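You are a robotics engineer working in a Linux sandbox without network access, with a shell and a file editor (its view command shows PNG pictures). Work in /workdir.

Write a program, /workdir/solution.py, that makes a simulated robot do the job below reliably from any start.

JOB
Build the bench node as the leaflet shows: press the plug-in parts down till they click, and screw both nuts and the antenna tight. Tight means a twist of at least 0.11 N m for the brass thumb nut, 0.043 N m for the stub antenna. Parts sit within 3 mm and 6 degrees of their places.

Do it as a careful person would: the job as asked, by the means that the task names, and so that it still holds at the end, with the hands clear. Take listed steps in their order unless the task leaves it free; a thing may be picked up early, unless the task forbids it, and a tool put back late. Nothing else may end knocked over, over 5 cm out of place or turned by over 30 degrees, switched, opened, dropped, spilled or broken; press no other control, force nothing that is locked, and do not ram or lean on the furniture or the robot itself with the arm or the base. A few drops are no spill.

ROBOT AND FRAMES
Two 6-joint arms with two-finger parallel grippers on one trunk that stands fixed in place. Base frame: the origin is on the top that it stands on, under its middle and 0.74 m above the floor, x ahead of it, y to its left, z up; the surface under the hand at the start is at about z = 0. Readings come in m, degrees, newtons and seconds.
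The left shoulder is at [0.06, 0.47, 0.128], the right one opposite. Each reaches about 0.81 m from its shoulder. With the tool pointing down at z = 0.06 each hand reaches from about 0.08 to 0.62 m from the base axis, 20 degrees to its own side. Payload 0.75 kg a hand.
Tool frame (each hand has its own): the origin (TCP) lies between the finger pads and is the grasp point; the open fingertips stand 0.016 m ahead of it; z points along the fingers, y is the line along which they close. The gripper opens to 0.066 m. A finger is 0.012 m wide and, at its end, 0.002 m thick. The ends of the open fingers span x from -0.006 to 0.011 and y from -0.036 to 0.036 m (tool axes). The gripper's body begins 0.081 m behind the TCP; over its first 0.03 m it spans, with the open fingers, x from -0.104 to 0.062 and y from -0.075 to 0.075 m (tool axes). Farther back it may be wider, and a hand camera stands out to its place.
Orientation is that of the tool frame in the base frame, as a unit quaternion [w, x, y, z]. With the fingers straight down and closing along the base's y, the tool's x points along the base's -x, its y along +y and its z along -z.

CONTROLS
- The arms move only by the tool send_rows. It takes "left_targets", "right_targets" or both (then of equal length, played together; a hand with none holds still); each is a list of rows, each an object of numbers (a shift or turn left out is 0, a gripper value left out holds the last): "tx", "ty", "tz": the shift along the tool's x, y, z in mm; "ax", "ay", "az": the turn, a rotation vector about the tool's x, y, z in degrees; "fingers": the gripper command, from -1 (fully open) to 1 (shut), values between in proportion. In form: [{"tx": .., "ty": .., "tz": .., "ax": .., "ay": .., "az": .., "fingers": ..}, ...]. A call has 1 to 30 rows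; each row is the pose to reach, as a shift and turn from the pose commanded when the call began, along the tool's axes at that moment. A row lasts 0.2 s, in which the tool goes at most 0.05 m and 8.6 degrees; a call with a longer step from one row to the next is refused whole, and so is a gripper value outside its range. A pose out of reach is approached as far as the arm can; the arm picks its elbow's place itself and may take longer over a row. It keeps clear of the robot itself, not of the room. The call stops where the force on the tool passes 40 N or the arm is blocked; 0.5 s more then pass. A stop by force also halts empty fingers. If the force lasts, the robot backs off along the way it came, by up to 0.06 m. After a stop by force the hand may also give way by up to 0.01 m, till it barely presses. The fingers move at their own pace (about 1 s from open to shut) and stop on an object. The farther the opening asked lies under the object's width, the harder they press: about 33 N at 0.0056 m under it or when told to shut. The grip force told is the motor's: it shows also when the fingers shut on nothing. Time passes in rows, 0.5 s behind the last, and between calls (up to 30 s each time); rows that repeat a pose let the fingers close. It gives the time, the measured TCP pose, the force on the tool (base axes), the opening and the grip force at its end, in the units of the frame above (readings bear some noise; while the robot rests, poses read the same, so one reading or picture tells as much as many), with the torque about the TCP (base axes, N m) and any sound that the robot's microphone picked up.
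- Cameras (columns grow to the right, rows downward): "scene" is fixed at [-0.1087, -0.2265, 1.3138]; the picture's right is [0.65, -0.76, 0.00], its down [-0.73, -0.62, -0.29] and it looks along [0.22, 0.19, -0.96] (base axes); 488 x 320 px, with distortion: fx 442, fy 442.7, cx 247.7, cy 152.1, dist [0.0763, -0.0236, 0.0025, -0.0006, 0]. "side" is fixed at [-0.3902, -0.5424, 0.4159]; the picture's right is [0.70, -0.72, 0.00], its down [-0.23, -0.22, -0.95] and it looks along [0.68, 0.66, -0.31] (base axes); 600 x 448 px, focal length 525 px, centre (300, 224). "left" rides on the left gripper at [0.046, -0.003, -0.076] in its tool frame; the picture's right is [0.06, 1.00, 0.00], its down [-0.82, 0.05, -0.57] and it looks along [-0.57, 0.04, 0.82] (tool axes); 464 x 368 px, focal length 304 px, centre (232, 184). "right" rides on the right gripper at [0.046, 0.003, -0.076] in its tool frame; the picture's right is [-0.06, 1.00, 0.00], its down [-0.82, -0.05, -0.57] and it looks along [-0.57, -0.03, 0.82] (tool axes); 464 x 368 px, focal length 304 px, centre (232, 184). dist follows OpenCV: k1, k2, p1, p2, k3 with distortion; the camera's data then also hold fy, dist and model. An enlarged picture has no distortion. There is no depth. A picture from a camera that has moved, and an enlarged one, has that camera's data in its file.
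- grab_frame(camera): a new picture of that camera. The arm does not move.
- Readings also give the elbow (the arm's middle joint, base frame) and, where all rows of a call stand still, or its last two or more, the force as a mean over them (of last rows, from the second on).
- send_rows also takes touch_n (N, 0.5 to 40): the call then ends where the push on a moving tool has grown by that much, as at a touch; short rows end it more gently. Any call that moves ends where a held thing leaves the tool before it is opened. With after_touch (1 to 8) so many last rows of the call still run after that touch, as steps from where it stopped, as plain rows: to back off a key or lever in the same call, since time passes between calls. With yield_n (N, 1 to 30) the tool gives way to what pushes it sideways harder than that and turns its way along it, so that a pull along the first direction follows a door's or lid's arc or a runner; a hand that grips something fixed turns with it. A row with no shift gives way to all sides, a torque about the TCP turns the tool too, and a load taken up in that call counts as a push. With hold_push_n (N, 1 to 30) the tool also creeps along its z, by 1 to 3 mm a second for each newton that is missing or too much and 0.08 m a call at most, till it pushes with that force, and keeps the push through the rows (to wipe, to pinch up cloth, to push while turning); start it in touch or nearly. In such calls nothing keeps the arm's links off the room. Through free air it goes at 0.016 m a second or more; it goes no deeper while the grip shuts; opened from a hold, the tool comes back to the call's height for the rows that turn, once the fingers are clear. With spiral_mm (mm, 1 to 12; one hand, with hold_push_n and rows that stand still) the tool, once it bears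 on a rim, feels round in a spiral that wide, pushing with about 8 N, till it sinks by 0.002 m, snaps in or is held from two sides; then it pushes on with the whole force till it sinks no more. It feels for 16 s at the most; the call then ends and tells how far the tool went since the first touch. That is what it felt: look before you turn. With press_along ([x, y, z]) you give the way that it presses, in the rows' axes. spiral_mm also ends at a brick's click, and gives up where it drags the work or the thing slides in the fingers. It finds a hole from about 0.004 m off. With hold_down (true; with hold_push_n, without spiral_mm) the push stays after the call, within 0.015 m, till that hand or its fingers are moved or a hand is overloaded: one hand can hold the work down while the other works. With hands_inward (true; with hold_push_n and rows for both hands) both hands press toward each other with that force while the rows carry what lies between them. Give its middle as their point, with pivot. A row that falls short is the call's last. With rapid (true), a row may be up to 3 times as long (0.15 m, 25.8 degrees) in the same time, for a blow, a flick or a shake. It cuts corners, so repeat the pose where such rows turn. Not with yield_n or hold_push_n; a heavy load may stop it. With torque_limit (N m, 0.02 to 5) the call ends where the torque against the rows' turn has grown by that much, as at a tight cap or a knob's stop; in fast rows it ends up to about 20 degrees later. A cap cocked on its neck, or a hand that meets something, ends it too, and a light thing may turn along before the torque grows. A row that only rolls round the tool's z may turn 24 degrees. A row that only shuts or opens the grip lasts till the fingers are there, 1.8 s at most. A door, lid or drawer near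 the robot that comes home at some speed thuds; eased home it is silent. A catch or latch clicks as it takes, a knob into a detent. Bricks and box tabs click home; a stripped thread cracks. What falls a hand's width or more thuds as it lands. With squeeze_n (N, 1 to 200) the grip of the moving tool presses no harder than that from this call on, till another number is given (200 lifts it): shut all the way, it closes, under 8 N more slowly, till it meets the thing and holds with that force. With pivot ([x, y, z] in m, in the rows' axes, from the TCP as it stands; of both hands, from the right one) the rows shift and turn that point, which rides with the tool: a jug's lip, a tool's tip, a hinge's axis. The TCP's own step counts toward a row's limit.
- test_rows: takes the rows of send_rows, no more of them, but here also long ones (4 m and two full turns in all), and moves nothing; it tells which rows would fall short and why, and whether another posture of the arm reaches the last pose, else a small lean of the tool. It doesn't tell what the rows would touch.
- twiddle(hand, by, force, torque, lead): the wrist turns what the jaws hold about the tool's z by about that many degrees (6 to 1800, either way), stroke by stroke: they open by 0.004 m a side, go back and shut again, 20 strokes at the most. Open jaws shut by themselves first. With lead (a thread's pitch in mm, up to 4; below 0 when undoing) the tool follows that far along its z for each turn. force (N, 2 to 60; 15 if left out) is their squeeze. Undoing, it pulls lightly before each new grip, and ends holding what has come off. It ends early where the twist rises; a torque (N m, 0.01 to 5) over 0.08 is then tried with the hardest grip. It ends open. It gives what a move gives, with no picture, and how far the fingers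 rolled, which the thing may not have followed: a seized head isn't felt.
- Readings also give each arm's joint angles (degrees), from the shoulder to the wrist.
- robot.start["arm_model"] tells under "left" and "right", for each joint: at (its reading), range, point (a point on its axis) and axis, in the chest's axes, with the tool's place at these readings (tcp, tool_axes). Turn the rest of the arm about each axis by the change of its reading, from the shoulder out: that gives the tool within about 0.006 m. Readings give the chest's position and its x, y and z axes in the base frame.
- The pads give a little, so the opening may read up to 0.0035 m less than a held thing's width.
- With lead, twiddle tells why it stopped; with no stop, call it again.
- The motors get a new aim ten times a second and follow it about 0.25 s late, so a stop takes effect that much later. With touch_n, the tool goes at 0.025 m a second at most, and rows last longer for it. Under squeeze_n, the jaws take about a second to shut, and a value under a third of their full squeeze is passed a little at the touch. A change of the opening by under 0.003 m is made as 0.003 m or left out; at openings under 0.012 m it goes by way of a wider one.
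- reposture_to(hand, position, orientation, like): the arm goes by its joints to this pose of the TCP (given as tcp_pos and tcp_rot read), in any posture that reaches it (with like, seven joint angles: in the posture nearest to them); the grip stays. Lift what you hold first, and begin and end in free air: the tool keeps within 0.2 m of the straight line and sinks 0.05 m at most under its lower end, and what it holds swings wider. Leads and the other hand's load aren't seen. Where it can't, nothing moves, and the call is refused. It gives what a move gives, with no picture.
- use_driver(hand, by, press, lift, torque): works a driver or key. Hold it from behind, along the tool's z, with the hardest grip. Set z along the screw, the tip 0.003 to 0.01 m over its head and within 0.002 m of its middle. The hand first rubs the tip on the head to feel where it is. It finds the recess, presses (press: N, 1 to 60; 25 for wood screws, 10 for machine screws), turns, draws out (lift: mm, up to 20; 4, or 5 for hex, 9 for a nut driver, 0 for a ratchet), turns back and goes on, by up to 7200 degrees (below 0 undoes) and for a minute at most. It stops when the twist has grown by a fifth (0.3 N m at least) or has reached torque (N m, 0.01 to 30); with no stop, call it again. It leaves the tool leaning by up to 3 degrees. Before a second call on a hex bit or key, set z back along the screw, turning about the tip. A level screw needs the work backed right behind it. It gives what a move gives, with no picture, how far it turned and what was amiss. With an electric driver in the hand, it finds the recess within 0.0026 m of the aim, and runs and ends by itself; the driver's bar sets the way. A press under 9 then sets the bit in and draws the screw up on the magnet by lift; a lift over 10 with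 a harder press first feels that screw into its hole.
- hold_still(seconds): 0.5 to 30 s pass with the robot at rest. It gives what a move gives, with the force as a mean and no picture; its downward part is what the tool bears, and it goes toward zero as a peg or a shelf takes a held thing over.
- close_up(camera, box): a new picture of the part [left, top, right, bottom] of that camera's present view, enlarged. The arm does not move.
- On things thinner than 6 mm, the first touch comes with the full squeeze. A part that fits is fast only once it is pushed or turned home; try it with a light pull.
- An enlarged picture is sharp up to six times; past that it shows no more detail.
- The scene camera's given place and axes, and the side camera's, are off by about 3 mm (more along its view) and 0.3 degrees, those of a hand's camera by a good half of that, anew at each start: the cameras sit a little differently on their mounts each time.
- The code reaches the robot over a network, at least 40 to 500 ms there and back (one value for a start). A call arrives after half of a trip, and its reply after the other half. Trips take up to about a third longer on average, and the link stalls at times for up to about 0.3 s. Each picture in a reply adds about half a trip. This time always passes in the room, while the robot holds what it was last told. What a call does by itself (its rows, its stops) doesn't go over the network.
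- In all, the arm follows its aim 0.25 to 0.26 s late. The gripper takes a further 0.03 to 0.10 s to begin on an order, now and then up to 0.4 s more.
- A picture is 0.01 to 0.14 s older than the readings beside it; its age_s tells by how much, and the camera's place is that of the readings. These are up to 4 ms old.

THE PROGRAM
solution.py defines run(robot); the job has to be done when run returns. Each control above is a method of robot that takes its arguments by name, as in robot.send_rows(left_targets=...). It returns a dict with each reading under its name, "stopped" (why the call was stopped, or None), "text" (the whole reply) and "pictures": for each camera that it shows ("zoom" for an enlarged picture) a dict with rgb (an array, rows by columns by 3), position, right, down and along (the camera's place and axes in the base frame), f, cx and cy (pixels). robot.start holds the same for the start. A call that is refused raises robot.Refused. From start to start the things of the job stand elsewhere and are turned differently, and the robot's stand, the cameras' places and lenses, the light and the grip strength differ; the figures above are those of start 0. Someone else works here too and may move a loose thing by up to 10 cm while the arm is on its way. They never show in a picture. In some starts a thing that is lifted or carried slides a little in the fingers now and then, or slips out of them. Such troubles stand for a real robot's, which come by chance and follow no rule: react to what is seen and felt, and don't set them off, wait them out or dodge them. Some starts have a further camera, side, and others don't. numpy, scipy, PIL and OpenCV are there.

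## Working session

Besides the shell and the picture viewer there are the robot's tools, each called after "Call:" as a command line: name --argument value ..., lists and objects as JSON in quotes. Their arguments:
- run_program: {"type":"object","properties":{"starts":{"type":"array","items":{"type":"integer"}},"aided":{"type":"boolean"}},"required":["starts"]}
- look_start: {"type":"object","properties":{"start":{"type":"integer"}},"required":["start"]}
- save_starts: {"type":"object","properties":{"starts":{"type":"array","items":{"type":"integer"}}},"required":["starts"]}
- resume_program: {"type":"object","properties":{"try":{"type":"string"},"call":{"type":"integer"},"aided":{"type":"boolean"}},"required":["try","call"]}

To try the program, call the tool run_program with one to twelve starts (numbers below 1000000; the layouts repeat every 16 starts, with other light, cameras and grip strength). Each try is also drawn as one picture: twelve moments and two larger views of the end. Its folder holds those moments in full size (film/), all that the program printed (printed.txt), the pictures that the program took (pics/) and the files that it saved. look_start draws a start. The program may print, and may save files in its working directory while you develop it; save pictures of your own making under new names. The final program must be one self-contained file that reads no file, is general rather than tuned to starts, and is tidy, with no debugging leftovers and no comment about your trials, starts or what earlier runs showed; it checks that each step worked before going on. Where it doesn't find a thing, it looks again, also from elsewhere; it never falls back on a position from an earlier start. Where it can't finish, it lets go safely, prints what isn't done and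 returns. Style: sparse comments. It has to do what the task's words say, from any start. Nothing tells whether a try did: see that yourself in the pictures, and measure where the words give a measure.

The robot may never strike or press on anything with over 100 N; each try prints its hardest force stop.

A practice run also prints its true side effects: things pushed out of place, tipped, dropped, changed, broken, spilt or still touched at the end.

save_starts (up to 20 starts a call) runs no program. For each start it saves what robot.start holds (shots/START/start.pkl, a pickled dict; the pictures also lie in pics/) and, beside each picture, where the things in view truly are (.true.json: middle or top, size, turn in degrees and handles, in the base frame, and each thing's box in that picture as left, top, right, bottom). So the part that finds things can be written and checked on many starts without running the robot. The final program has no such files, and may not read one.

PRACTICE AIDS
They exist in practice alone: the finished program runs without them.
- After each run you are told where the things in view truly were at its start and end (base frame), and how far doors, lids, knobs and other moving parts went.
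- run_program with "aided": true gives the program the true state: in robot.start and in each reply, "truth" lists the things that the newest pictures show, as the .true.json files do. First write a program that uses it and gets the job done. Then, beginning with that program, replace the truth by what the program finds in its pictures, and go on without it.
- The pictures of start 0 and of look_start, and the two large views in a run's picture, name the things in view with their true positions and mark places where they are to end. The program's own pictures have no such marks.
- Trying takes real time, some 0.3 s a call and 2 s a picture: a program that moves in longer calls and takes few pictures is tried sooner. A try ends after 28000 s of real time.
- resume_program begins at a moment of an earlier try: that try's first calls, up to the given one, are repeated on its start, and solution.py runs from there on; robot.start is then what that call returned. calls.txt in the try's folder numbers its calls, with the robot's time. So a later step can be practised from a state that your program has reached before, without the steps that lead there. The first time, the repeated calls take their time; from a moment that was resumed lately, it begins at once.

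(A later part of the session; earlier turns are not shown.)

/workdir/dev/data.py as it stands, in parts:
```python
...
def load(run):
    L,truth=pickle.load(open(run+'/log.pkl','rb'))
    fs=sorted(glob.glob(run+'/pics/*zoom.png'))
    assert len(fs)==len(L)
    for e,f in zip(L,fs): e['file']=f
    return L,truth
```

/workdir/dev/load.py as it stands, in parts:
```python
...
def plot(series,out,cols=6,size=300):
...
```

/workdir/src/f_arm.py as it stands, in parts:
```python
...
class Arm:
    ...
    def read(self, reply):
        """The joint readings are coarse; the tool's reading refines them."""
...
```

View /tmp/a.png

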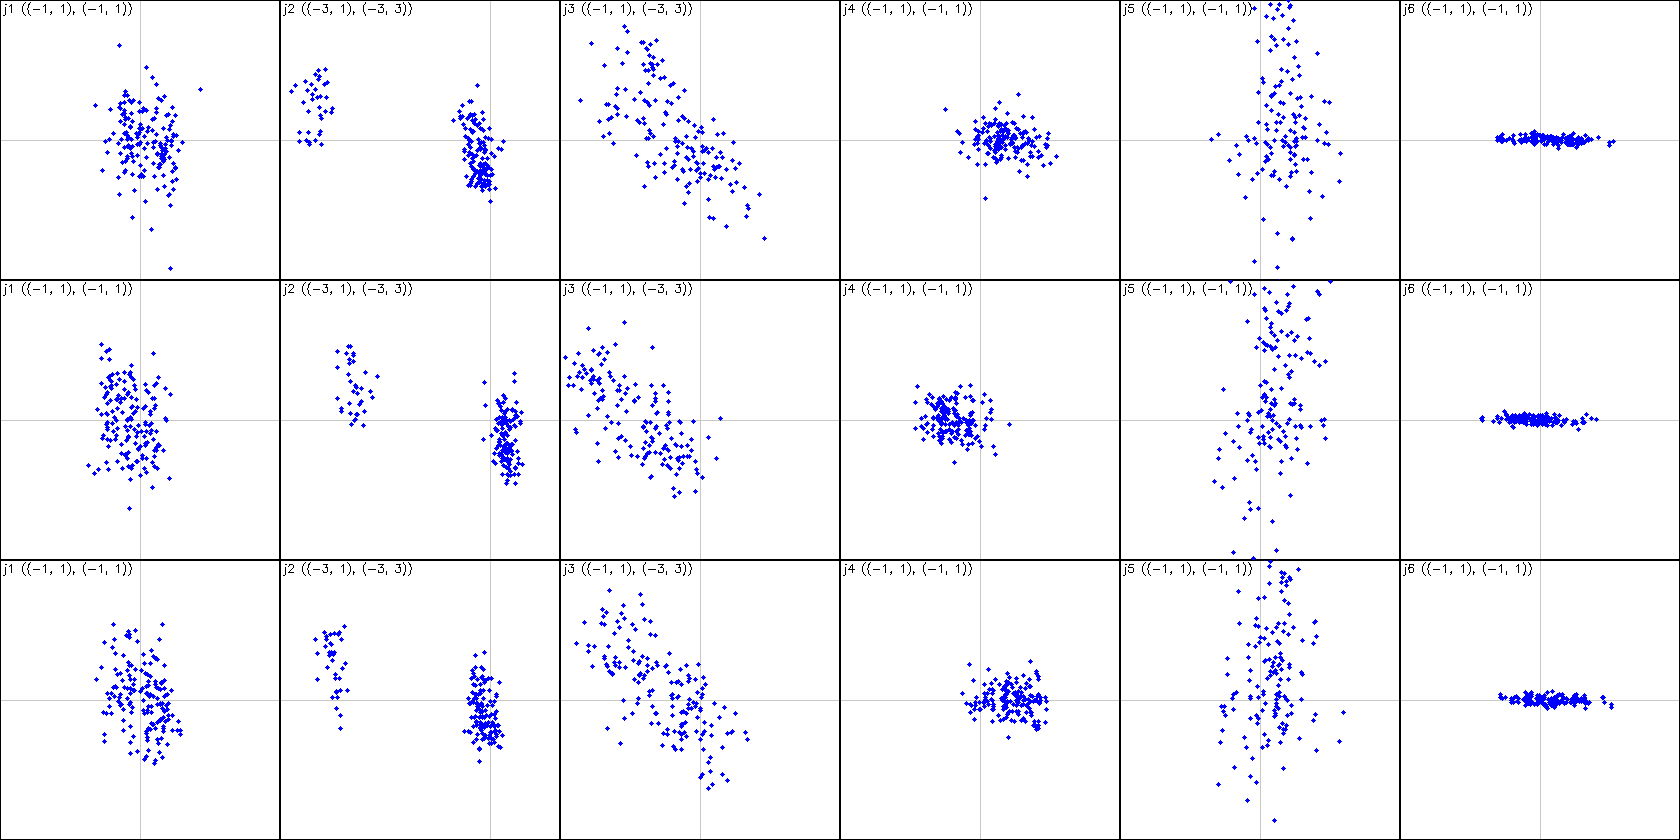

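```bash
cd /workdir && cat > /tmp/an.py <<'E'
exec(open('/workdir/dev/load.py').read())
S=[]
for f in sorted(glob.glob('runs/018_*/data.pkl')):
    D=pickle.load(open(f,'rb'))[20:]; h=D[0]['side']
    for tag in ('up','go','zero','dip0','dip1'):
        e=np.array([d['aim']-d['q'] for d in D if d['tag']==tag]); print(tag,e.mean(0),e.std(0))
    G=[i for i,d in enumerate(D) if d['tag']=='go' and i>0]
    nxt=lambda i,t: next(d for d in D[i:] if d['tag']==t)
    for j in range(6):
        x=[D[i]['aim'][j]-D[i-1]['q'][j] for i in G]
        S.append((f'j{j+1} go/dip1',[(x,[D[i]['aim'][j]-D[i]['q'][j] for i in G]),(x,[nxt(i,'dip1')['aim'][j]-nxt(i,'dip1')['q'][j] for i in G])],((-1.2,1.2),(-.8,.8))))
plot(S,'/tmp/a.png',6,280)
D=pickle.load(open('runs/018_start1/data.pkl','rb'))[60:]
for d in D[:22]: print(d['tag'].ljust(5),d['aim']-D[0]['aim'],np.round(d['q']-D[0]['aim'],2))
E
python3 /tmp/an.py
```

```text
up [ 0.04 -2.51 -0.23  0.17  0.04  0.08] [0.17 0.14 0.38 0.17 0.19 0.18]
go [ 0.04 -0.17 -0.18  0.21  0.17  0.05] [0.16 0.14 0.31 0.18 0.21 0.22]
zero [ 0.07 -0.16 -0.11  0.22  0.2   0.06] [0.15 0.14 0.24 0.16 0.19 0.22]
dip0 [ 0.05 -0.17 -0.2   0.16  0.2   0.08] [0.13 0.13 0.2  0.1  0.13 0.15]
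dip1 [ 0.05 -0.15 -0.2   0.17  0.17  0.07] [0.11 0.14 0.17 0.1  0.12 0.14]
up [-0.07 -1.94 -0.52 -0.22 -0.04 -0.03] [0.13 0.14 0.31 0.16 0.16 0.18]
go [-0.08  0.27 -0.46 -0.16  0.14 -0.06] [0.16 0.11 0.38 0.14 0.19 0.17]
zero [-0.08  0.24 -0.45 -0.16  0.15 -0.03] [0.13 0.1  0.26 0.14 0.18 0.19]
dip0 [-0.08  0.21 -0.49 -0.18  0.15 -0.04] [0.12 0.11 0.28 0.11 0.14 0.12]
dip1 [-0.08  0.24 -0.49 -0.19  0.16 -0.04] [0.11 0.09 0.23 0.11 0.1  0.13]
up [ 0.01 -2.22 -0.31  0.19 -0.03  0.11] [0.15 0.11 0.31 0.14 0.15 0.16]
go [ 0.03 -0.08 -0.26  0.22  0.11  0.08] [0.16 0.13 0.35 0.16 0.16 0.19]
zero [ 0.01 -0.13 -0.19  0.22  0.12  0.1 ] [0.16 0.12 0.29 0.16 0.17 0.23]
dip0 [ 0.04 -0.1  -0.29  0.24  0.14  0.08] [0.12 0.12 0.24 0.12 0.1  0.14]
dip1 [ 0.04 -0.1  -0.3   0.25  0.14  0.06] [0.1  0.1  0.2  0.11 0.09 0.13]
zero  [0. 0. 0. 0. 0. 0.] [-0.19  0.02  0.24  0.04 -0.24  0.02]
dip0  [ 0.    0.32 -0.   -0.    0.    0.  ] [-0.17  0.48  0.25 -0.06 -0.23 -0.18]
dip1  [ 0.    0.77 -0.   -0.    0.    0.  ] [-0.17  0.9   0.23 -0.08 -0.25 -0.18]
up    [-0.43 -2.97 -0.46 -0.    0.24 -0.37] [-0.2  -0.6   0.23 -0.28 -0.13 -0.18]
go    [-0.43 -0.01 -1.04  0.35  0.41 -0.39] [-0.28  0.09 -0.27  0.01 -0.04 -0.39]
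dip0  [-0.43  0.39 -1.04  0.35  0.41 -0.39] [-0.38  0.62 -0.64  0.32  0.36 -0.48]
dip1  [-0.43  0.92 -1.04  0.35  0.41 -0.39] [-0.38  0.98 -0.68  0.24  0.33 -0.55]
up    [ 0.1  -3.18 -0.41  0.73 -0.56 -0.19] [-0.01 -0.6  -0.6   0.43 -0.27 -0.17]
go    [ 0.15 -0.08  0.13  0.16  0.33  0.1 ] [-0.03 -0.01  0.13  0.02 -0.24 -0.18]
zero  [ 0.15 -0.08  0.13  0.16  0.33  0.1 ] [-0.03  0.02  0.23  0.02 -0.25 -0.18]
dip0  [0.15 0.3  0.13 0.16 0.33 0.1 ] [-0.02  0.6   0.24  0.03  0.17 -0.18]
dip1  [0.15 0.89 0.13 0.16 0.33 0.1 ] [-0.02  1.02  0.21  0.05  0.22 -0.18]
up    [-0.37 -3.08 -1.25  0.08 -0.2   0.1 ] [-0.05 -0.52 -0.66 -0.15 -0.03  0.21]
go    [-0.46 -0.1  -0.05  0.31  0.37 -0.19] [-0.22  0.1   0.13  0.01 -0.06 -0.06]
dip0  [-0.46  0.35 -0.05  0.31  0.37 -0.19] [-0.31  0.58  0.12  0.04  0.04 -0.16]
dip1  [-0.46  0.83 -0.05  0.31  0.37 -0.19] [-0.31  0.97  0.13  0.02  0.06 -0.16]
up    [ 0.16 -3.12 -0.67 -0.05  0.48 -0.5 ] [ 0.   -0.51 -0.28 -0.37  0.34 -0.47]
go    [-0.49  0.01 -0.09  0.56 -0.05  0.1 ] [-0.38  0.27 -0.09  0.26 -0.16 -0.16]
zero  [-0.49  0.01 -0.09  0.56 -0.05  0.1 ] [-0.39  0.3  -0.06  0.26 -0.13 -0.16]
dip0  [-0.49  0.51 -0.09  0.56 -0.05  0.1 ] [-0.43  0.77  0.01  0.24 -0.34  0.04]
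dip1  [-0.49  0.98 -0.09  0.56 -0.05  0.1 ] [-0.41  0.99  0.03  0.25 -0.35  0.05]
up    [-0.6  -3.37 -0.09  0.25 -0.05  0.5 ] [-0.41 -0.72 -0.    0.01 -0.07  0.52]
```

View /tmp/a.png

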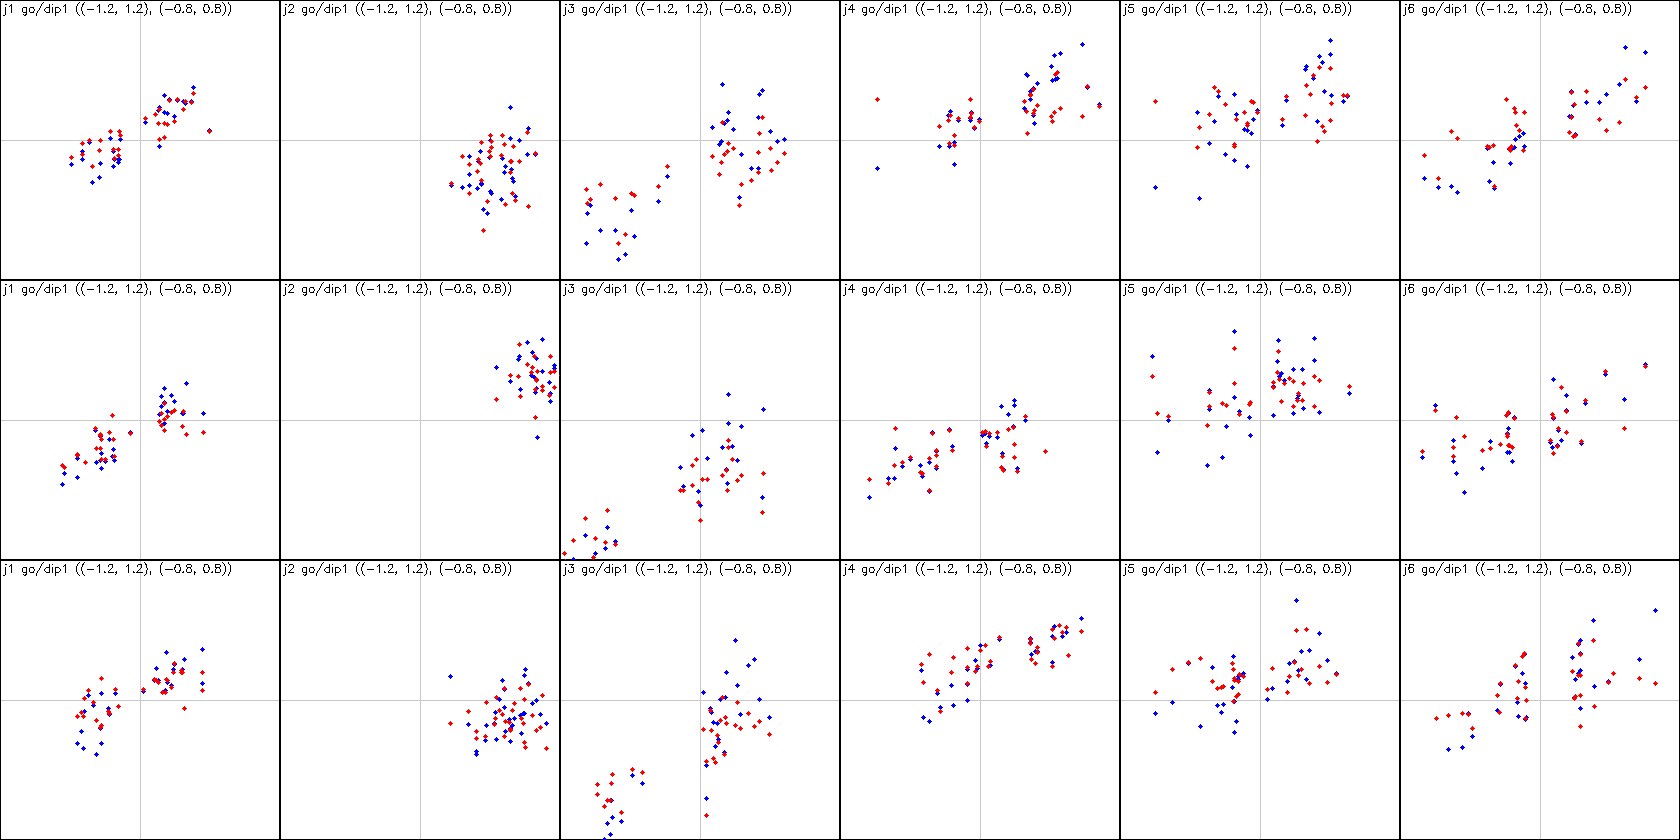

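```bash
cd /workdir && ls && wc -l src/*.py dev/*.py && cat build.py && cat src/a_geom.py src/b_kin.py
```

```text
build.py
dev
mont.py
old
pics
runs
shots
solution.py
src
start0
truthtab.py
    79 src/a_geom.py
    53 src/b_kin.py
   154 src/c_shape.py
   208 src/d_parts.py
   239 src/e_vision.py
   213 src/f_arm.py
   196 src/g_plan.py
    43 src/h_sight.py
   258 src/i_job.py
    35 dev/aided.py
    55 dev/base0.py
    51 dev/bundle.py
    91 dev/collect.py
     7 dev/data.py
    52 dev/debug.py
    52 dev/dims.py
    17 dev/e1.py
    27 dev/e2.py
    22 dev/e3.py
    67 dev/fing.py
    44 dev/init_poses.py
    36 dev/kin0.py
    44 dev/kinid.py
    26 dev/load.py
    87 dev/pm.py
    16 dev/rectify.py
    19 dev/stiff.py
    39 dev/x1.py
    10 dev/x1a.py
    20 dev/x2.py
    21 dev/x2a.py
    18 dev/x3.py
    27 dev/x4.py
    19 dev/x5.py
    30 dev/x6.py
    22 dev/x7.py
    16 dev/x8.py
  2413 total
import glob,sys
src=''.join(open(f).read() for f in sorted(glob.glob('/workdir/src/*.py')))
if sys.argv[1:]==['final']:
    src=''.join(l for l in src.splitlines(True) if not l.rstrip().endswith('#D')).rstrip()+'\n'
else:
    opts=dict(a.split('=') for a in sys.argv[1:] if '=' in a)
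    src+=f"RESUME={opts['resume'].split(':') if 'resume' in opts else None}\nLAST={opts.get('last',12)}\n"
    src+=''.join(open(f'/workdir/dev/{n}.py').read()+'\n' for n in ['debug']+[a for a in sys.argv[1:] if '=' not in a])
open('/workdir/solution.py','w').write(src)
"""Builds the bench node. Lengths are in mm, angles in degrees, poses are 4 x 4 matrices."""
import itertools

import cv2
import numpy as np
from scipy.spatial import ConvexHull
from scipy.spatial.transform import Rotation

# ---------------------------------------------------------------- geometry

X, Y, Z = np.eye(3)
DOWN = np.diag([-1.0, 1.0, -1.0])
norm = np.linalg.norm


def unit(v):
    return v / (norm(v, axis=-1, keepdims=True) + 1e-12)


def rot(vector):
    return cv2.Rodrigues(np.radians(np.asarray(vector, float)))[0]


def rotvec(R):
    return np.degrees(Rotation.from_matrix(R[:3, :3]).as_rotvec())


def pose(R=None, p=(0, 0, 0)):
    T = np.eye(4)
    if R is not None:
        T[:3, :3] = R
    T[:3, 3] = p
    return T


def shift(x=0.0, y=0.0, z=0.0):
    return pose(None, (x, y, z))


def turn(vector):
    return pose(rot(vector))


def inv(T):
    return pose(T[:3, :3].T, -T[:3, :3].T @ T[:3, 3])


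def apply(T, points):
    return np.asarray(points, float) @ T[:3, :3].T + T[:3, 3]


def angle(a, b):
    return np.degrees(np.arccos(np.clip(unit(a) @ unit(b), -1, 1)))


def wrap(a):
    return (a + 180.0) % 360.0 - 180.0


def heading(v):
    return np.degrees(np.arctan2(v[1], v[0]))


def swing(a, b):
    """The shortest rotation that takes direction a to direction b."""
    axis = np.cross(a, b)
    if norm(axis) < 1e-9:
        axis = np.cross(a, X if abs(unit(a)[0]) < 0.9 else Y)
    return rot(unit(axis) * angle(a, b))


def blend(A, B, share):
    return pose(rot(rotvec(B[:3, :3] @ A[:3, :3].T) * share) @ A[:3, :3], A[:3, 3] + share * (B[:3, 3] - A[:3, 3]))


def gap(A, B):
    return norm(A[:3, 3] - B[:3, 3]), norm(rotvec(A[:3, :3] @ B[:3, :3].T))


# ---------------------------------------------------------------- kinematics

SIDE = {"left": 1, "right": -1}
JOINT_AXES = np.array([Z, Y, Y, X, Y, X])
LINKS = np.array([[0, 0, 0], [59.55, 0, 300], [200, 0, 0], [100, 0, 0], [104.7, 0, 0], [95, 0, 0]])
FLANGE = np.array([[0, 0, 1], [0, 1, 0], [-1, 0, 0.0]])
# Narrower than the joints' ranges where the arm would meet the robot or stretch its elbow or wrist.
LIMITS = {"left": np.array([[-76, 30], [-90, 70], [12, 150], [-150, 150], [8, 126], [-175, 175.0]]),
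          "right": np.array([[-30, 76], [-90, 70], [12, 150], [-150, 150], [8, 126], [-175, 175.0]])}


def shoulder(side):
    return np.array([60.0, 470.0 * SIDE[side], 128.0])


def chain(side, q):
    """The tool's pose, and a point on and the direction of each joint's axis."""
    p, R, points, axes = shoulder(side), np.eye(3), [], []
    for j in range(6):
        points.append(p)
        axes.append(R @ JOINT_AXES[j])
        R = R @ rot(JOINT_AXES[j] * (q[j] - (90 if j == 2 else 0)))
        p = p + R @ LINKS[j]
    return pose(R @ FLANGE, p), np.array(points), np.array(axes)


def jacobian(side, q, point):
    """The shift of a point that rides on the tool, and the tool's turn, for one degree of each joint."""
    _, points, axes = chain(side, q)
    return np.r_[np.radians(np.cross(axes, point - points)).T, axes.T]


def solve_joints(side, T):
    """Joint angles for a pose or a stack of poses, with the elbow up and the wrist unflipped; NaN out of reach."""
    wrist = T[..., :3, 3] - T[..., :3, 2] * LINKS[4:, 0].sum() - shoulder(side)
    upper, fore, span = norm(LINKS[1]), LINKS[2:4, 0].sum(), norm(wrist, axis=-1)
    span = np.where((span > 60) & (span < upper + fore - 0.1), span, np.nan)
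    crook = np.arctan2(LINKS[1, 0], LINKS[1, 2])
    swivel = np.arctan2(wrist[..., 1], wrist[..., 0])
    lift = np.arccos(wrist[..., 2] / span) - np.arccos((upper ** 2 + span ** 2 - fore ** 2) / (2 * upper * span)) - crook
    bend = np.pi + crook - np.arccos((upper ** 2 + fore ** 2 - span ** 2) / (2 * upper * fore))
    c, s, cp, sp = np.cos(swivel), np.sin(swivel), np.sin(lift + bend), -np.cos(lift + bend)
    forearm = np.stack([c * cp, s * cp, -sp, -s, c, 0 * c, c * sp, s * sp, cp], -1).reshape(c.shape + (3, 3))
    M = forearm @ T[..., :3, :3] @ FLANGE.T
    return np.degrees(np.stack([swivel, lift, bend, np.arctan2(M[..., 1, 0], -M[..., 2, 0]),
                                np.arccos(np.clip(M[..., 0, 0], -1, 1)), np.arctan2(M[..., 0, 1], M[..., 0, 2])], -1))


def joint_room(side, q):
    """How far each joint is from its nearer limit."""
    return np.nan_to_num(np.minimum(q - LIMITS[side][:, 0], LIMITS[side][:, 1] - q), nan=-99)
```

```bash
cd /workdir && cat src/c_shape.py src/d_parts.py
```

```text
# ---------------------------------------------------------------- shapes

# Colour under the light that gives the bench its own, and how far that colour can be trusted.
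PAINTS = {
    "bench": ((100, 135, 172), 1.0), "metal": ((205, 207, 208), 0.2), "white": ((225, 225, 220), 0.6),
    "black": ((38, 38, 40), 0.9), "grey": ((135, 138, 145), 0.6), "brass": ((190, 155, 45), 0.8),
    "pcb": ((48, 125, 62), 0.9), "navy": ((42, 46, 84), 0.8), "red": ((195, 45, 50), 1.0),
    "orange": ((225, 112, 45), 1.0), "green": ((45, 160, 100), 1.0), "hole": ((60, 70, 80), 0.0),
    "slate": ((78, 78, 82), 0.8), "finger": ((25, 25, 25), 0.9),
}
PAINT = {name: i for i, name in enumerate(PAINTS)}
COLOUR = np.array([c for c, _ in PAINTS.values()], np.float32)
TRUST = np.array([t for _, t in PAINTS.values()])


class Solid:
    """A convex piece. Only edges with weight are matched in pictures."""

    def __init__(self, points, paint, fillet=0.0, weight=1.0):
        hull = ConvexHull(np.asarray(points, float))
        self.paint, self.corners = PAINT[paint], hull.points[hull.vertices]
        normals = hull.equations[:, :3]
        self.planes = hull.equations[np.unique(hull.equations.round(5) + 0.0, axis=0, return_index=True)[1]]
        i, k = np.nonzero(hull.neighbors > np.arange(len(normals))[:, None])
        j = hull.neighbors[i, k]
        ends = [hull.points[hull.simplices[i, (k + n) % 3]] for n in (1, 2)]
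        edges = np.c_[ends[0], ends[1], normals[i], normals[j], np.tile([fillet, weight], (len(i), 1))]
        keep = ((normals[i] * normals[j]).sum(1) < 0.9999) & (norm(ends[0] - ends[1], axis=1) > 0.1)
        if np.ptp(self.corners, axis=0).min() < 0.1:
            thin = np.ptp(self.corners, axis=0).argmin()
            keep &= ends[0][:, thin] > self.corners[:, thin].mean()
        self.edges = edges[keep & (weight > 0)]

    def moved(self, T):
        other = object.__new__(Solid)
        R = T[:3, :3]
        other.paint, other.corners = self.paint, apply(T, self.corners)
        normals = self.planes[:, :3] @ R.T
        other.planes = np.c_[normals, self.planes[:, 3] - normals @ T[:3, 3]]
        e = self.edges
        other.edges = np.c_[apply(T, e[:, :3]), apply(T, e[:, 3:6]), e[:, 6:9] @ R.T, e[:, 9:12] @ R.T, e[:, 12:]]
        return other


def moved(solids, T):
    return [s.moved(T) for s in solids]


def corners(solids):
    return np.concatenate([s.corners for s in solids])


def layer(outline, z):
    return [(x, y, z) for x, y in outline]


def rect(x, y, sx, sy):
    return [(x + i * sx / 2, y + j * sy / 2) for i, j in ((-1, -1), (1, -1), (1, 1), (-1, 1))]


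def circle(x, y, r, n=24):
    r *= 1 + 3.3 / n ** 2
    return [(x + r * np.cos(a), y + r * np.sin(a)) for a in np.arange(n) * 2 * np.pi / n]


def prism(outline, z0, z1, paint, **kw):
    return Solid(layer(outline, z0) + layer(outline, z1), paint, **kw)


def box(x, y, sx, sy, z0, z1, paint, **kw):
    return prism(rect(x, y, sx, sy), z0, z1, paint, **kw)


def lathe(x, y, profile, paint, **kw):
    return Solid([p for r, z in profile for p in layer(circle(x, y, r), z)], paint, **kw)


def rod(x, y, r, z0, z1, paint, **kw):
    return lathe(x, y, [(r, z0), (r, z1)], paint, **kw)


def decal(outline, z, paint, **kw):
    return prism(outline, z, z + 0.02, paint, **kw)


def socket(x, y, sx, sy, wall, lead, z0, z1, paint):
    """Four walls with a lead-in round an opening of sx by sy."""
    rings = [(rect(x, y, sx + 2 * grow, sy + 2 * grow), z)
             for grow, z in ((0, z0), (0, z1 - lead), (lead, z1), (wall, z1), (wall, z0))]
    return [Solid([(*ring[k % 4], z) for ring, z in rings for k in (i, i + 1)], paint) for i in range(4)]


def cast(solids, eye, rays):
    """Where rays from the eye first meet the solids: distance (in ray lengths), paint, normal, solid."""
    depth, paint = np.full(len(rays), np.inf), np.zeros(len(rays), int)
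    normal, which = np.zeros((len(rays), 3)), np.full(len(rays), -1)
    if not len(rays):
        return depth, paint, normal, which
    frame = swing(unit(rays).mean(0), Z)
    seen = rays @ frame.T
    u, v = seen[:, 0] / seen[:, 2], seen[:, 1] / seen[:, 2]
    for n, solid in enumerate(solids):
        c = (solid.corners - eye) @ frame.T
        if c[:, 2].min() > 1:
            (u0, v0), (u1, v1) = (c[:, :2] / c[:, 2:]).min(0), (c[:, :2] / c[:, 2:]).max(0)
            near = np.flatnonzero((u >= u0) & (u <= u1) & (v >= v0) & (v <= v1))
        else:
            near = np.arange(len(rays))
        if not len(near):
            continue
        slope = rays[near] @ solid.planes[:, :3].T + 1e-12
        t = -(solid.planes[:, :3] @ eye + solid.planes[:, 3]) / slope
        entries = np.where(slope < 0, t, -np.inf)
        face = entries.argmax(1)
        enter = entries[np.arange(len(near)), face]
        hit = (enter < np.where(slope > 0, t, np.inf).min(1)) & (enter > 0) & (enter < depth[near])
        at = near[hit]
        depth[at], paint[at], normal[at], which[at] = enter[hit], solid.paint, solid.planes[face[hit], :3], n
    return depth, paint, normal, which


def outline(solids, eye, pixel, others=(), spacing=5.0):
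    """Points on the edges that show from the eye, with their direction, weight and the paints beside them."""
    e = np.concatenate([s.edges for s in solids])
    facing = [(e[:, k:k + 3] * (eye - e[:, :3])).sum(1) > 0 for k in (6, 9)]
    rim = facing[0] != facing[1]
    keep = rim | (facing[0] & ((e[:, 6:9] * e[:, 9:12]).sum(1) < 0.87))
    e, rim = e[keep], rim[keep]
    along = e[:, 3:6] - e[:, :3]
    length = norm(np.cross(along, unit(e[:, :3] - eye)), axis=1) / (pixel * spacing)
    count = np.maximum(np.round(length), 1).astype(int)
    k = np.repeat(np.arange(len(e)), count)
    share = (np.arange(len(k)) - np.repeat(np.cumsum(count) - count, count) + 0.5) / count[k]
    points, along, e, rim = e[k, :3] + along[k] * share[:, None], unit(along[k]), e[k], rim[k]
    weight = e[:, 13] * np.minimum(length / count, 1.3)[k]
    across = unit(np.cross(points - eye, along))
    mitre = e[:, 6:9] + e[:, 9:12]
    flip = np.where((across * mitre).sum(1) < 0, -1, 1)[:, None]
    across, along = across * flip, along * flip
    probes = np.r_[points - across * pixel * 0.6, points + across * pixel * 0.6]
    depth, paint, normal, which = cast(list(solids) + list(others), eye, probes - eye)
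    n = len(points)
    depth = (np.minimum(depth, 9.0) - 1) * norm(probes - eye, axis=1)
    shown = np.minimum(depth[:n], depth[n:]) > -0.5 - 2.5 * pixel
    contrast = paint[:n] != paint[n:]
    shaded = ((normal[:n] * normal[n:]).sum(1) < 0.87) | (np.abs(depth[:n] - depth[n:]) > 1 + 5 * pixel)
    fillet = e[:, 12:13]
    points = points + fillet * (np.where(rim[:, None], across, unit(mitre))
                                - mitre / (1 + (e[:, 6:9] * e[:, 9:12]).sum(1))[:, None])
    weight = weight * np.where(contrast, 1.0, np.where(fillet[:, 0] > 0, 0.3, 0.5))
    keep = shown & (contrast | shaded) & (which[:n] < len(solids))
    return points[keep], across[keep], weight[keep], paint[:n][keep], paint[n:][keep]


# ---------------------------------------------------------------- the hand and the parts

PAD = np.array([3.0, 0.0, 11.0])
WIDEST = 66.0


def finger_section(z):
    """The span of a finger along the tool's x and, from the opening outward, along its y."""
    back = max(16 - z, 0)
    return (-1.4 - 0.36 * back, 8.5 + 0.218 * back), (0.099 * back, min(1.5 + 0.372 * back, 26))


def finger_solids(width):
    wedge = [(x, y, z) for z in (16, -42) for x, y in itertools.product(*finger_section(z))]
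    root = [(x, y, z) for x, z in ((-22, -42), (23, -42), (29, -52), (29, -64), (-27, -64)) for y in (5.5, 27)]
    return [Solid((np.array(points) + Y * width / 2) * [1, side, 1], "finger", weight=weight)
            for points, weight in ((wedge, 1), (root, 0)) for side in (1, -1)]


def finger_points(width):
    points = []
    for z in (16, 13, 9, 5, 0, -6, -13, -21, -30, -41, -53):
        xs, ys = finger_section(z)
        points += [(x, side * (y + width / 2), z) for x in np.linspace(*xs, 3 if z > -9 else 5)
                   for y in ys for side in (1, -1)]
    return np.array(points)


def block_points(x0, x1, y, z0, z1):
    spans = [np.linspace(a, b, int((b - a) / 26) + 2) for a, b in ((x0, x1), (-y, y), (z0, z1))]
    return np.array(list(itertools.product(*spans)))


BODY = np.r_[block_points(-24, 24, 75, -96, -71), block_points(-104, -60, 25, -117, -92),
             block_points(-122, -97, 25, -140, -115), block_points(35, 58, 10, -95, -74),
             block_points(-36, 36, 36, -150, -150), block_points(-45, 45, 45, -230, -190)]


def spins(n):
    return [turn(Z * 360.0 * k / n) for k in range(n)]


class Kind:
    """A kind of thing: its shape, the ways it can lie, and the ways the fingers can take it.

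    lies: turns from upright, each with what it costs to put the thing down so (None: never).
    pinches: a point for the pads' middle, the line along which they close, the width there and a cost."""

    def __init__(self, name, paint, solids, symmetry=None, lies=(), pinches=(), pad=PAD):
        self.name, self.paint, self.solids, self.pad = name, PAINT[paint], solids, pad
        self.symmetry = np.array(symmetry or [np.eye(4)])
        self.round = len(self.symmetry) > 12
        points = corners(solids)
        self.hull = points[ConvexHull(points).vertices]
        self.middle = (points.min(0) + points.max(0)) / 2
        self.radius = norm(self.hull - self.middle, axis=1).max()
        self.lies = [(rot(vector), cost) for vector, cost in lies or [(0 * Z, 0)]]
        self.grips = [grip for pinch in pinches for grip in self.grips_at(*pinch)]

    def touches(self, points):
        return any(((points @ s.planes[:, :3].T + s.planes[:, 3]).max(1) < 0.4).any() for s in self.solids)

    def grips_at(self, point, axis, width, cost):
        fingers = [finger_points(min(width + play, WIDEST)) for play in (1.5, 7, 11, 15, 19, 23)]
        for side, lean, back in itertools.product((1, -1), range(-180, 180, 15), (0, 2.5)):
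            along = rot(axis * lean) @ -Z
            R = np.c_[np.cross(axis * side, along), axis * side, along]
            G = pose(R, point - R @ self.pad - back * along)
            free = next((n for n, points in enumerate(fingers) if self.touches(apply(G, points))), len(fingers))
            if free > 1:
                yield Grip(G, np.array(point, float), width, width + max(4 * free - 4, 7), cost + 0.15 * back)

    def resting(self, R, x, y, level=0.0):
        """The pose turned by R whose middle is over x, y and that stands on the given level."""
        p = np.array([x, y, 0.0]) - R @ self.middle
        return pose(R, (p[0], p[1], level - (self.hull @ R[2]).min()))


class Grip:
    """The tool's pose in the thing's frame, and how far the fingers may open there."""

    def __init__(self, G, point, width, widest, cost):
        self.G, self.point, self.width, self.widest, self.cost = G, point, width, min(widest, WIDEST), cost


THICK, BOSS, STUD = 1.6, 13.0, 43.4
STUDS = ((-45, -22), (13, -22))
SIDES = [(Y * 90, 0.3), (Y * -90, 0.3), (X * 90, 0.4), (X * -90, 0.4), (X * 180, 0.3)]


def make_chassis():
    solids = [box(0, 0, 134.6, 78.8, 0, 2.1, "black", weight=0.3), box(0, 0, 135, 79.1, 2.1, 5.2, "metal", fillet=0.7),
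              box(0, 0, 117.7, 65.7, 5.2, 8.2, "metal", fillet=0.7, weight=0.5),
              box(-57.5, 0, 3, 65.9, 8.2, 30.1, "metal", fillet=0.7, weight=0.5),
              box(57.4, 0, 3, 65.9, 8.2, 14.1, "metal", fillet=0.7, weight=0.4), box(44.5, 0, 4.8, 51.7, 8.2, 13.1, "metal")]
    for x, y in STUDS:
        solids += [rod(x, v, 5, 8, BOSS, "metal") for v in (y, -y)]
        solids += [rod(x, y, 2.3, BOSS, 31.5, "metal"), lathe(x, y, [(2.5, 31.5), (2.5, STUD - 1.8), (1.5, STUD)], "metal"),
                   lathe(x, -y, [(2.2, BOSS), (2.2, 15.3), (0.9, 17.5)], "metal", weight=0.5)]
    return Kind("chassis", "metal", solids, pinches=[((-57.5, 0, 20), X, 3, 0)])


def make_computer():
    solids = [box(0, 0, 104, 58, -THICK, 0, "pcb"), box(-16, -2, 14, 14, 0, 1.6, "metal"),
              box(42.8, -18, 19.7, 15.6, 0, 13.3, "metal"), box(43.5, 1, 18.3, 13.7, 0, 15.4, "metal"),
              box(43.5, 19, 18.3, 13.7, 0, 15.4, "metal"), box(13.8, -0.4, 9.4, 9.4, 0, 1.3, "slate", weight=0.5),
              decal(rect(-16, 21, 37, 7), 0, "black", weight=0)]
    solids += [decal(circle(x, v, 3), 0, "hole") for x, y in STUDS for v in (y, -y)]
    solids += socket(-16, -2, 28.7, 20.6, 1.9, 0.8, 0, 4.6, "black") + socket(-16, 21, 37, 7, 1.9, 0.9, 0, 9, "black")
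    return Kind("computer board", "pcb", solids, pinches=[((3, 0, 0), Y, 58, 0)])


def make_controller():
    solids = [box(0, 0, 104, 58, -THICK, 0, "navy"), box(-16, 21, 36.1, 6, -18.8, -THICK, "black"),
              box(-45, 20, 7.8, 7.8, 0, 4.6, "brass"), rod(-45, 20, 2.1, 4.6, 12, "brass")]
    solids += [decal(circle(x, y, 3), 0, "hole") for x, y in STUDS]
    solids += socket(-15, 5, 26.5, 20.5, 2.25, 1, 0, 5, "grey") + socket(19, 13, 12.4, 20.4, 1.9, 1, 0, 5.1, "red")
    solids += socket(44, 13, 9.4, 20.5, 1.85, 1, 0, 7, "green") + socket(44, -15, 9.4, 15.4, 1.85, 1, 0, 7, "orange")
    return Kind("controller board", "navy", solids, lies=[(X * 21, 0), (0 * Z, None)],
                pinches=[((-15, 5, 5.7), Y, 25, 0), ((-15, 5, 5.7), X, 31, 0.3)])


def make_plug(name, paint, poles):
    length = 1.6 + 5 * poles

    def tongue(less):
        a, b = 4.45 - less, length / 2 - 0.9 - less
        return [(-a, -b), (a, -b), (a, b - 3), (a - 3, b), (-a, b)]

    solids = [box(0, 0, 12, length, 7.4, 22, paint, fillet=0.5),
              Solid(layer(tongue(0.85), 0) + layer(tongue(0), 1.2) + layer(tongue(0), 7.4), paint)]
    for y in (np.arange(poles) - (poles - 1) / 2) * 4.95:
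        solids += [box(6.01, y, 0.02, 3.35, 9.4, 15.3, "black"), decal(circle(0, y, 1.7, 8), 22, "grey", weight=0.4)]
    return Kind(name, paint, solids, lies=[(0 * Z, 0)] + SIDES,
                pinches=[((0, 0, 15), Y, length, 0), ((0, 0, 15), X, 12, 0)])


def make_fan():
    solids = [box(0, 0, 36, 36, 5.5, 19, "black", fillet=0.3), box(0, 0, 26, 20, 0, 5.5, "black"),
              decal(circle(0, 0, 6.2), 19.02, "white", weight=0.5),
              decal([(17.4, 17.4), (9.9, 17.4), (17.4, 9.9)], 19, "white"),
              decal(circle(0, 0, 14.65, 16), 18.99, "finger", weight=0.5)]
    return Kind("fan", "black", solids, lies=[(0 * Z, 0)] + SIDES,
                pinches=[((0, 0, 13), Y, 36, 0), ((0, 0, 13), X, 36, 0)])


def make_radio():
    solids = [box(0, 0, 16, 24, 5.2, 17.3, "red", fillet=0.6), box(0, -3.3, 13, 14.5, 17.3, 19, "metal"),
              box(0, 0, 11.8, 19.8, 0, 5.2, "black")]
    return Kind("radio", "red", solids, lies=[(0 * Z, 0)] + SIDES,
                pinches=[((0, 0, 12.5), Y, 24, 0), ((0, 0, 12.5), X, 16, 0)])


def make_cooler():
    solids = [box(0, 0, 28, 20, 0, 4, "metal")] + [box((i - 3.5) * 3.8, 0, 1.4, 20, 4, 16, "metal") for i in range(8)]
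    return Kind("cooler", "metal", solids, spins(2), [(0 * Z, 0), (Y * 90, 0.4), (X * 90, 0.3), (X * 180, 0.3)],
                [((0, 0, 10), Y, 20, 0), ((0, 0, 10), X, 28, 0)])


def make_spacer():
    solids = [rod(0, 0, 6, 0, 20, "white")] + [decal(circle(0, 0, 2.65), z, "hole") for z in (-0.02, 20)]
    return Kind("spacer", "white", solids, spins(18) + [shift(z=20) @ turn(X * 180) @ S for S in spins(18)],
                [(0 * Z, 0), (Y * 90, None)], [((0, 0, 10), Y, 12, 0)])


def make_nut():
    solids = [rod(0, 0, 10, 7.3, 15, "brass"), rod(0, 0, 5.3, 0, 7.3, "brass")]
    solids += [decal(circle(0, 0, 2.65), z, "black") for z in (-0.02, 15)]
    return Kind("nut", "brass", solids, spins(18), [(0 * Z, 0), (Y * 90, 1.5), (X * 180, 0.3), (Y * 57, None)],
                [((0, 0, 10), Y, 20, 0)], PAD * Z)


def make_antenna():
    solids = [rod(0, 0, 6, 0, 7.9, "brass"), lathe(0, 0, [(6, 7.9), (4.75, 46.1), (3.2, 49)], "black")]
    return Kind("antenna", "black", solids, spins(18), [(0 * Z, 0.5), (Y * 91.5, 1.0)],
                [((0, 0, 27), Y, 10.8, 0)], PAD * Z)


CHASSIS, COMPUTER, CONTROLLER, COOLER = make_chassis(), make_computer(), make_controller(), make_cooler()
ORANGE, GREEN = make_plug("three-pole plug", "orange", 3), make_plug("four-pole plug", "green", 4)
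FAN, RADIO, SPACER, NUT, ANTENNA = make_fan(), make_radio(), make_spacer(), make_nut(), make_antenna()
REST = Kind("board rest", "slate", [box(0, 0, 102, 48, 0, 4, "slate")]
            + [box(x, 0, 8, 48, 4, 22, "slate") for x in (-44, 44)], spins(2))
PEGS = Kind("peg block", "slate", [box(0, 0, 192, 40, 0, 8, "slate")]
            + [rod(x, 0, 2, 8, 16, "metal", weight=0.3) for x in (-78, -39, 0, 39, 78)], spins(2))


class Step:
    """A part's seat on a base, how far it goes in from the rim, and the push or twist that makes it fast."""

    def __init__(self, kind, base, place, depth, click=False, twist=0.0):
        self.kind, self.base, self.seat, self.depth = kind, base, shift(*place), depth
        self.click, self.twist = click, twist


LOWER, UPPER = BOSS + THICK, BOSS + 2 * THICK + 20
STEPS = [Step(COMPUTER, CHASSIS, (0, 0, LOWER), STUD - BOSS),
         Step(COOLER, COMPUTER, (-16, -2, 1.6), 3, click=True),
         *[Step(SPACER, CHASSIS, (x, y, LOWER), STUD - LOWER) for x, y in STUDS],
         Step(CONTROLLER, CHASSIS, (0, 0, UPPER), STUD - UPPER + THICK),
         *[Step(NUT, CHASSIS, (x, y, UPPER), STUD - UPPER, twist=0.11) for x, y in STUDS],
         Step(ORANGE, CONTROLLER, (44, -15, 0), 7, click=True),
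         Step(GREEN, CONTROLLER, (44, 13, 0), 7, click=True),
         Step(RADIO, CONTROLLER, (19, 13, 0), 5, click=True),
         Step(FAN, CONTROLLER, (-15, 5, 0), 5, click=True),
         Step(ANTENNA, CONTROLLER, (-45, 20, 4.6), 7.4, twist=0.043)]
```

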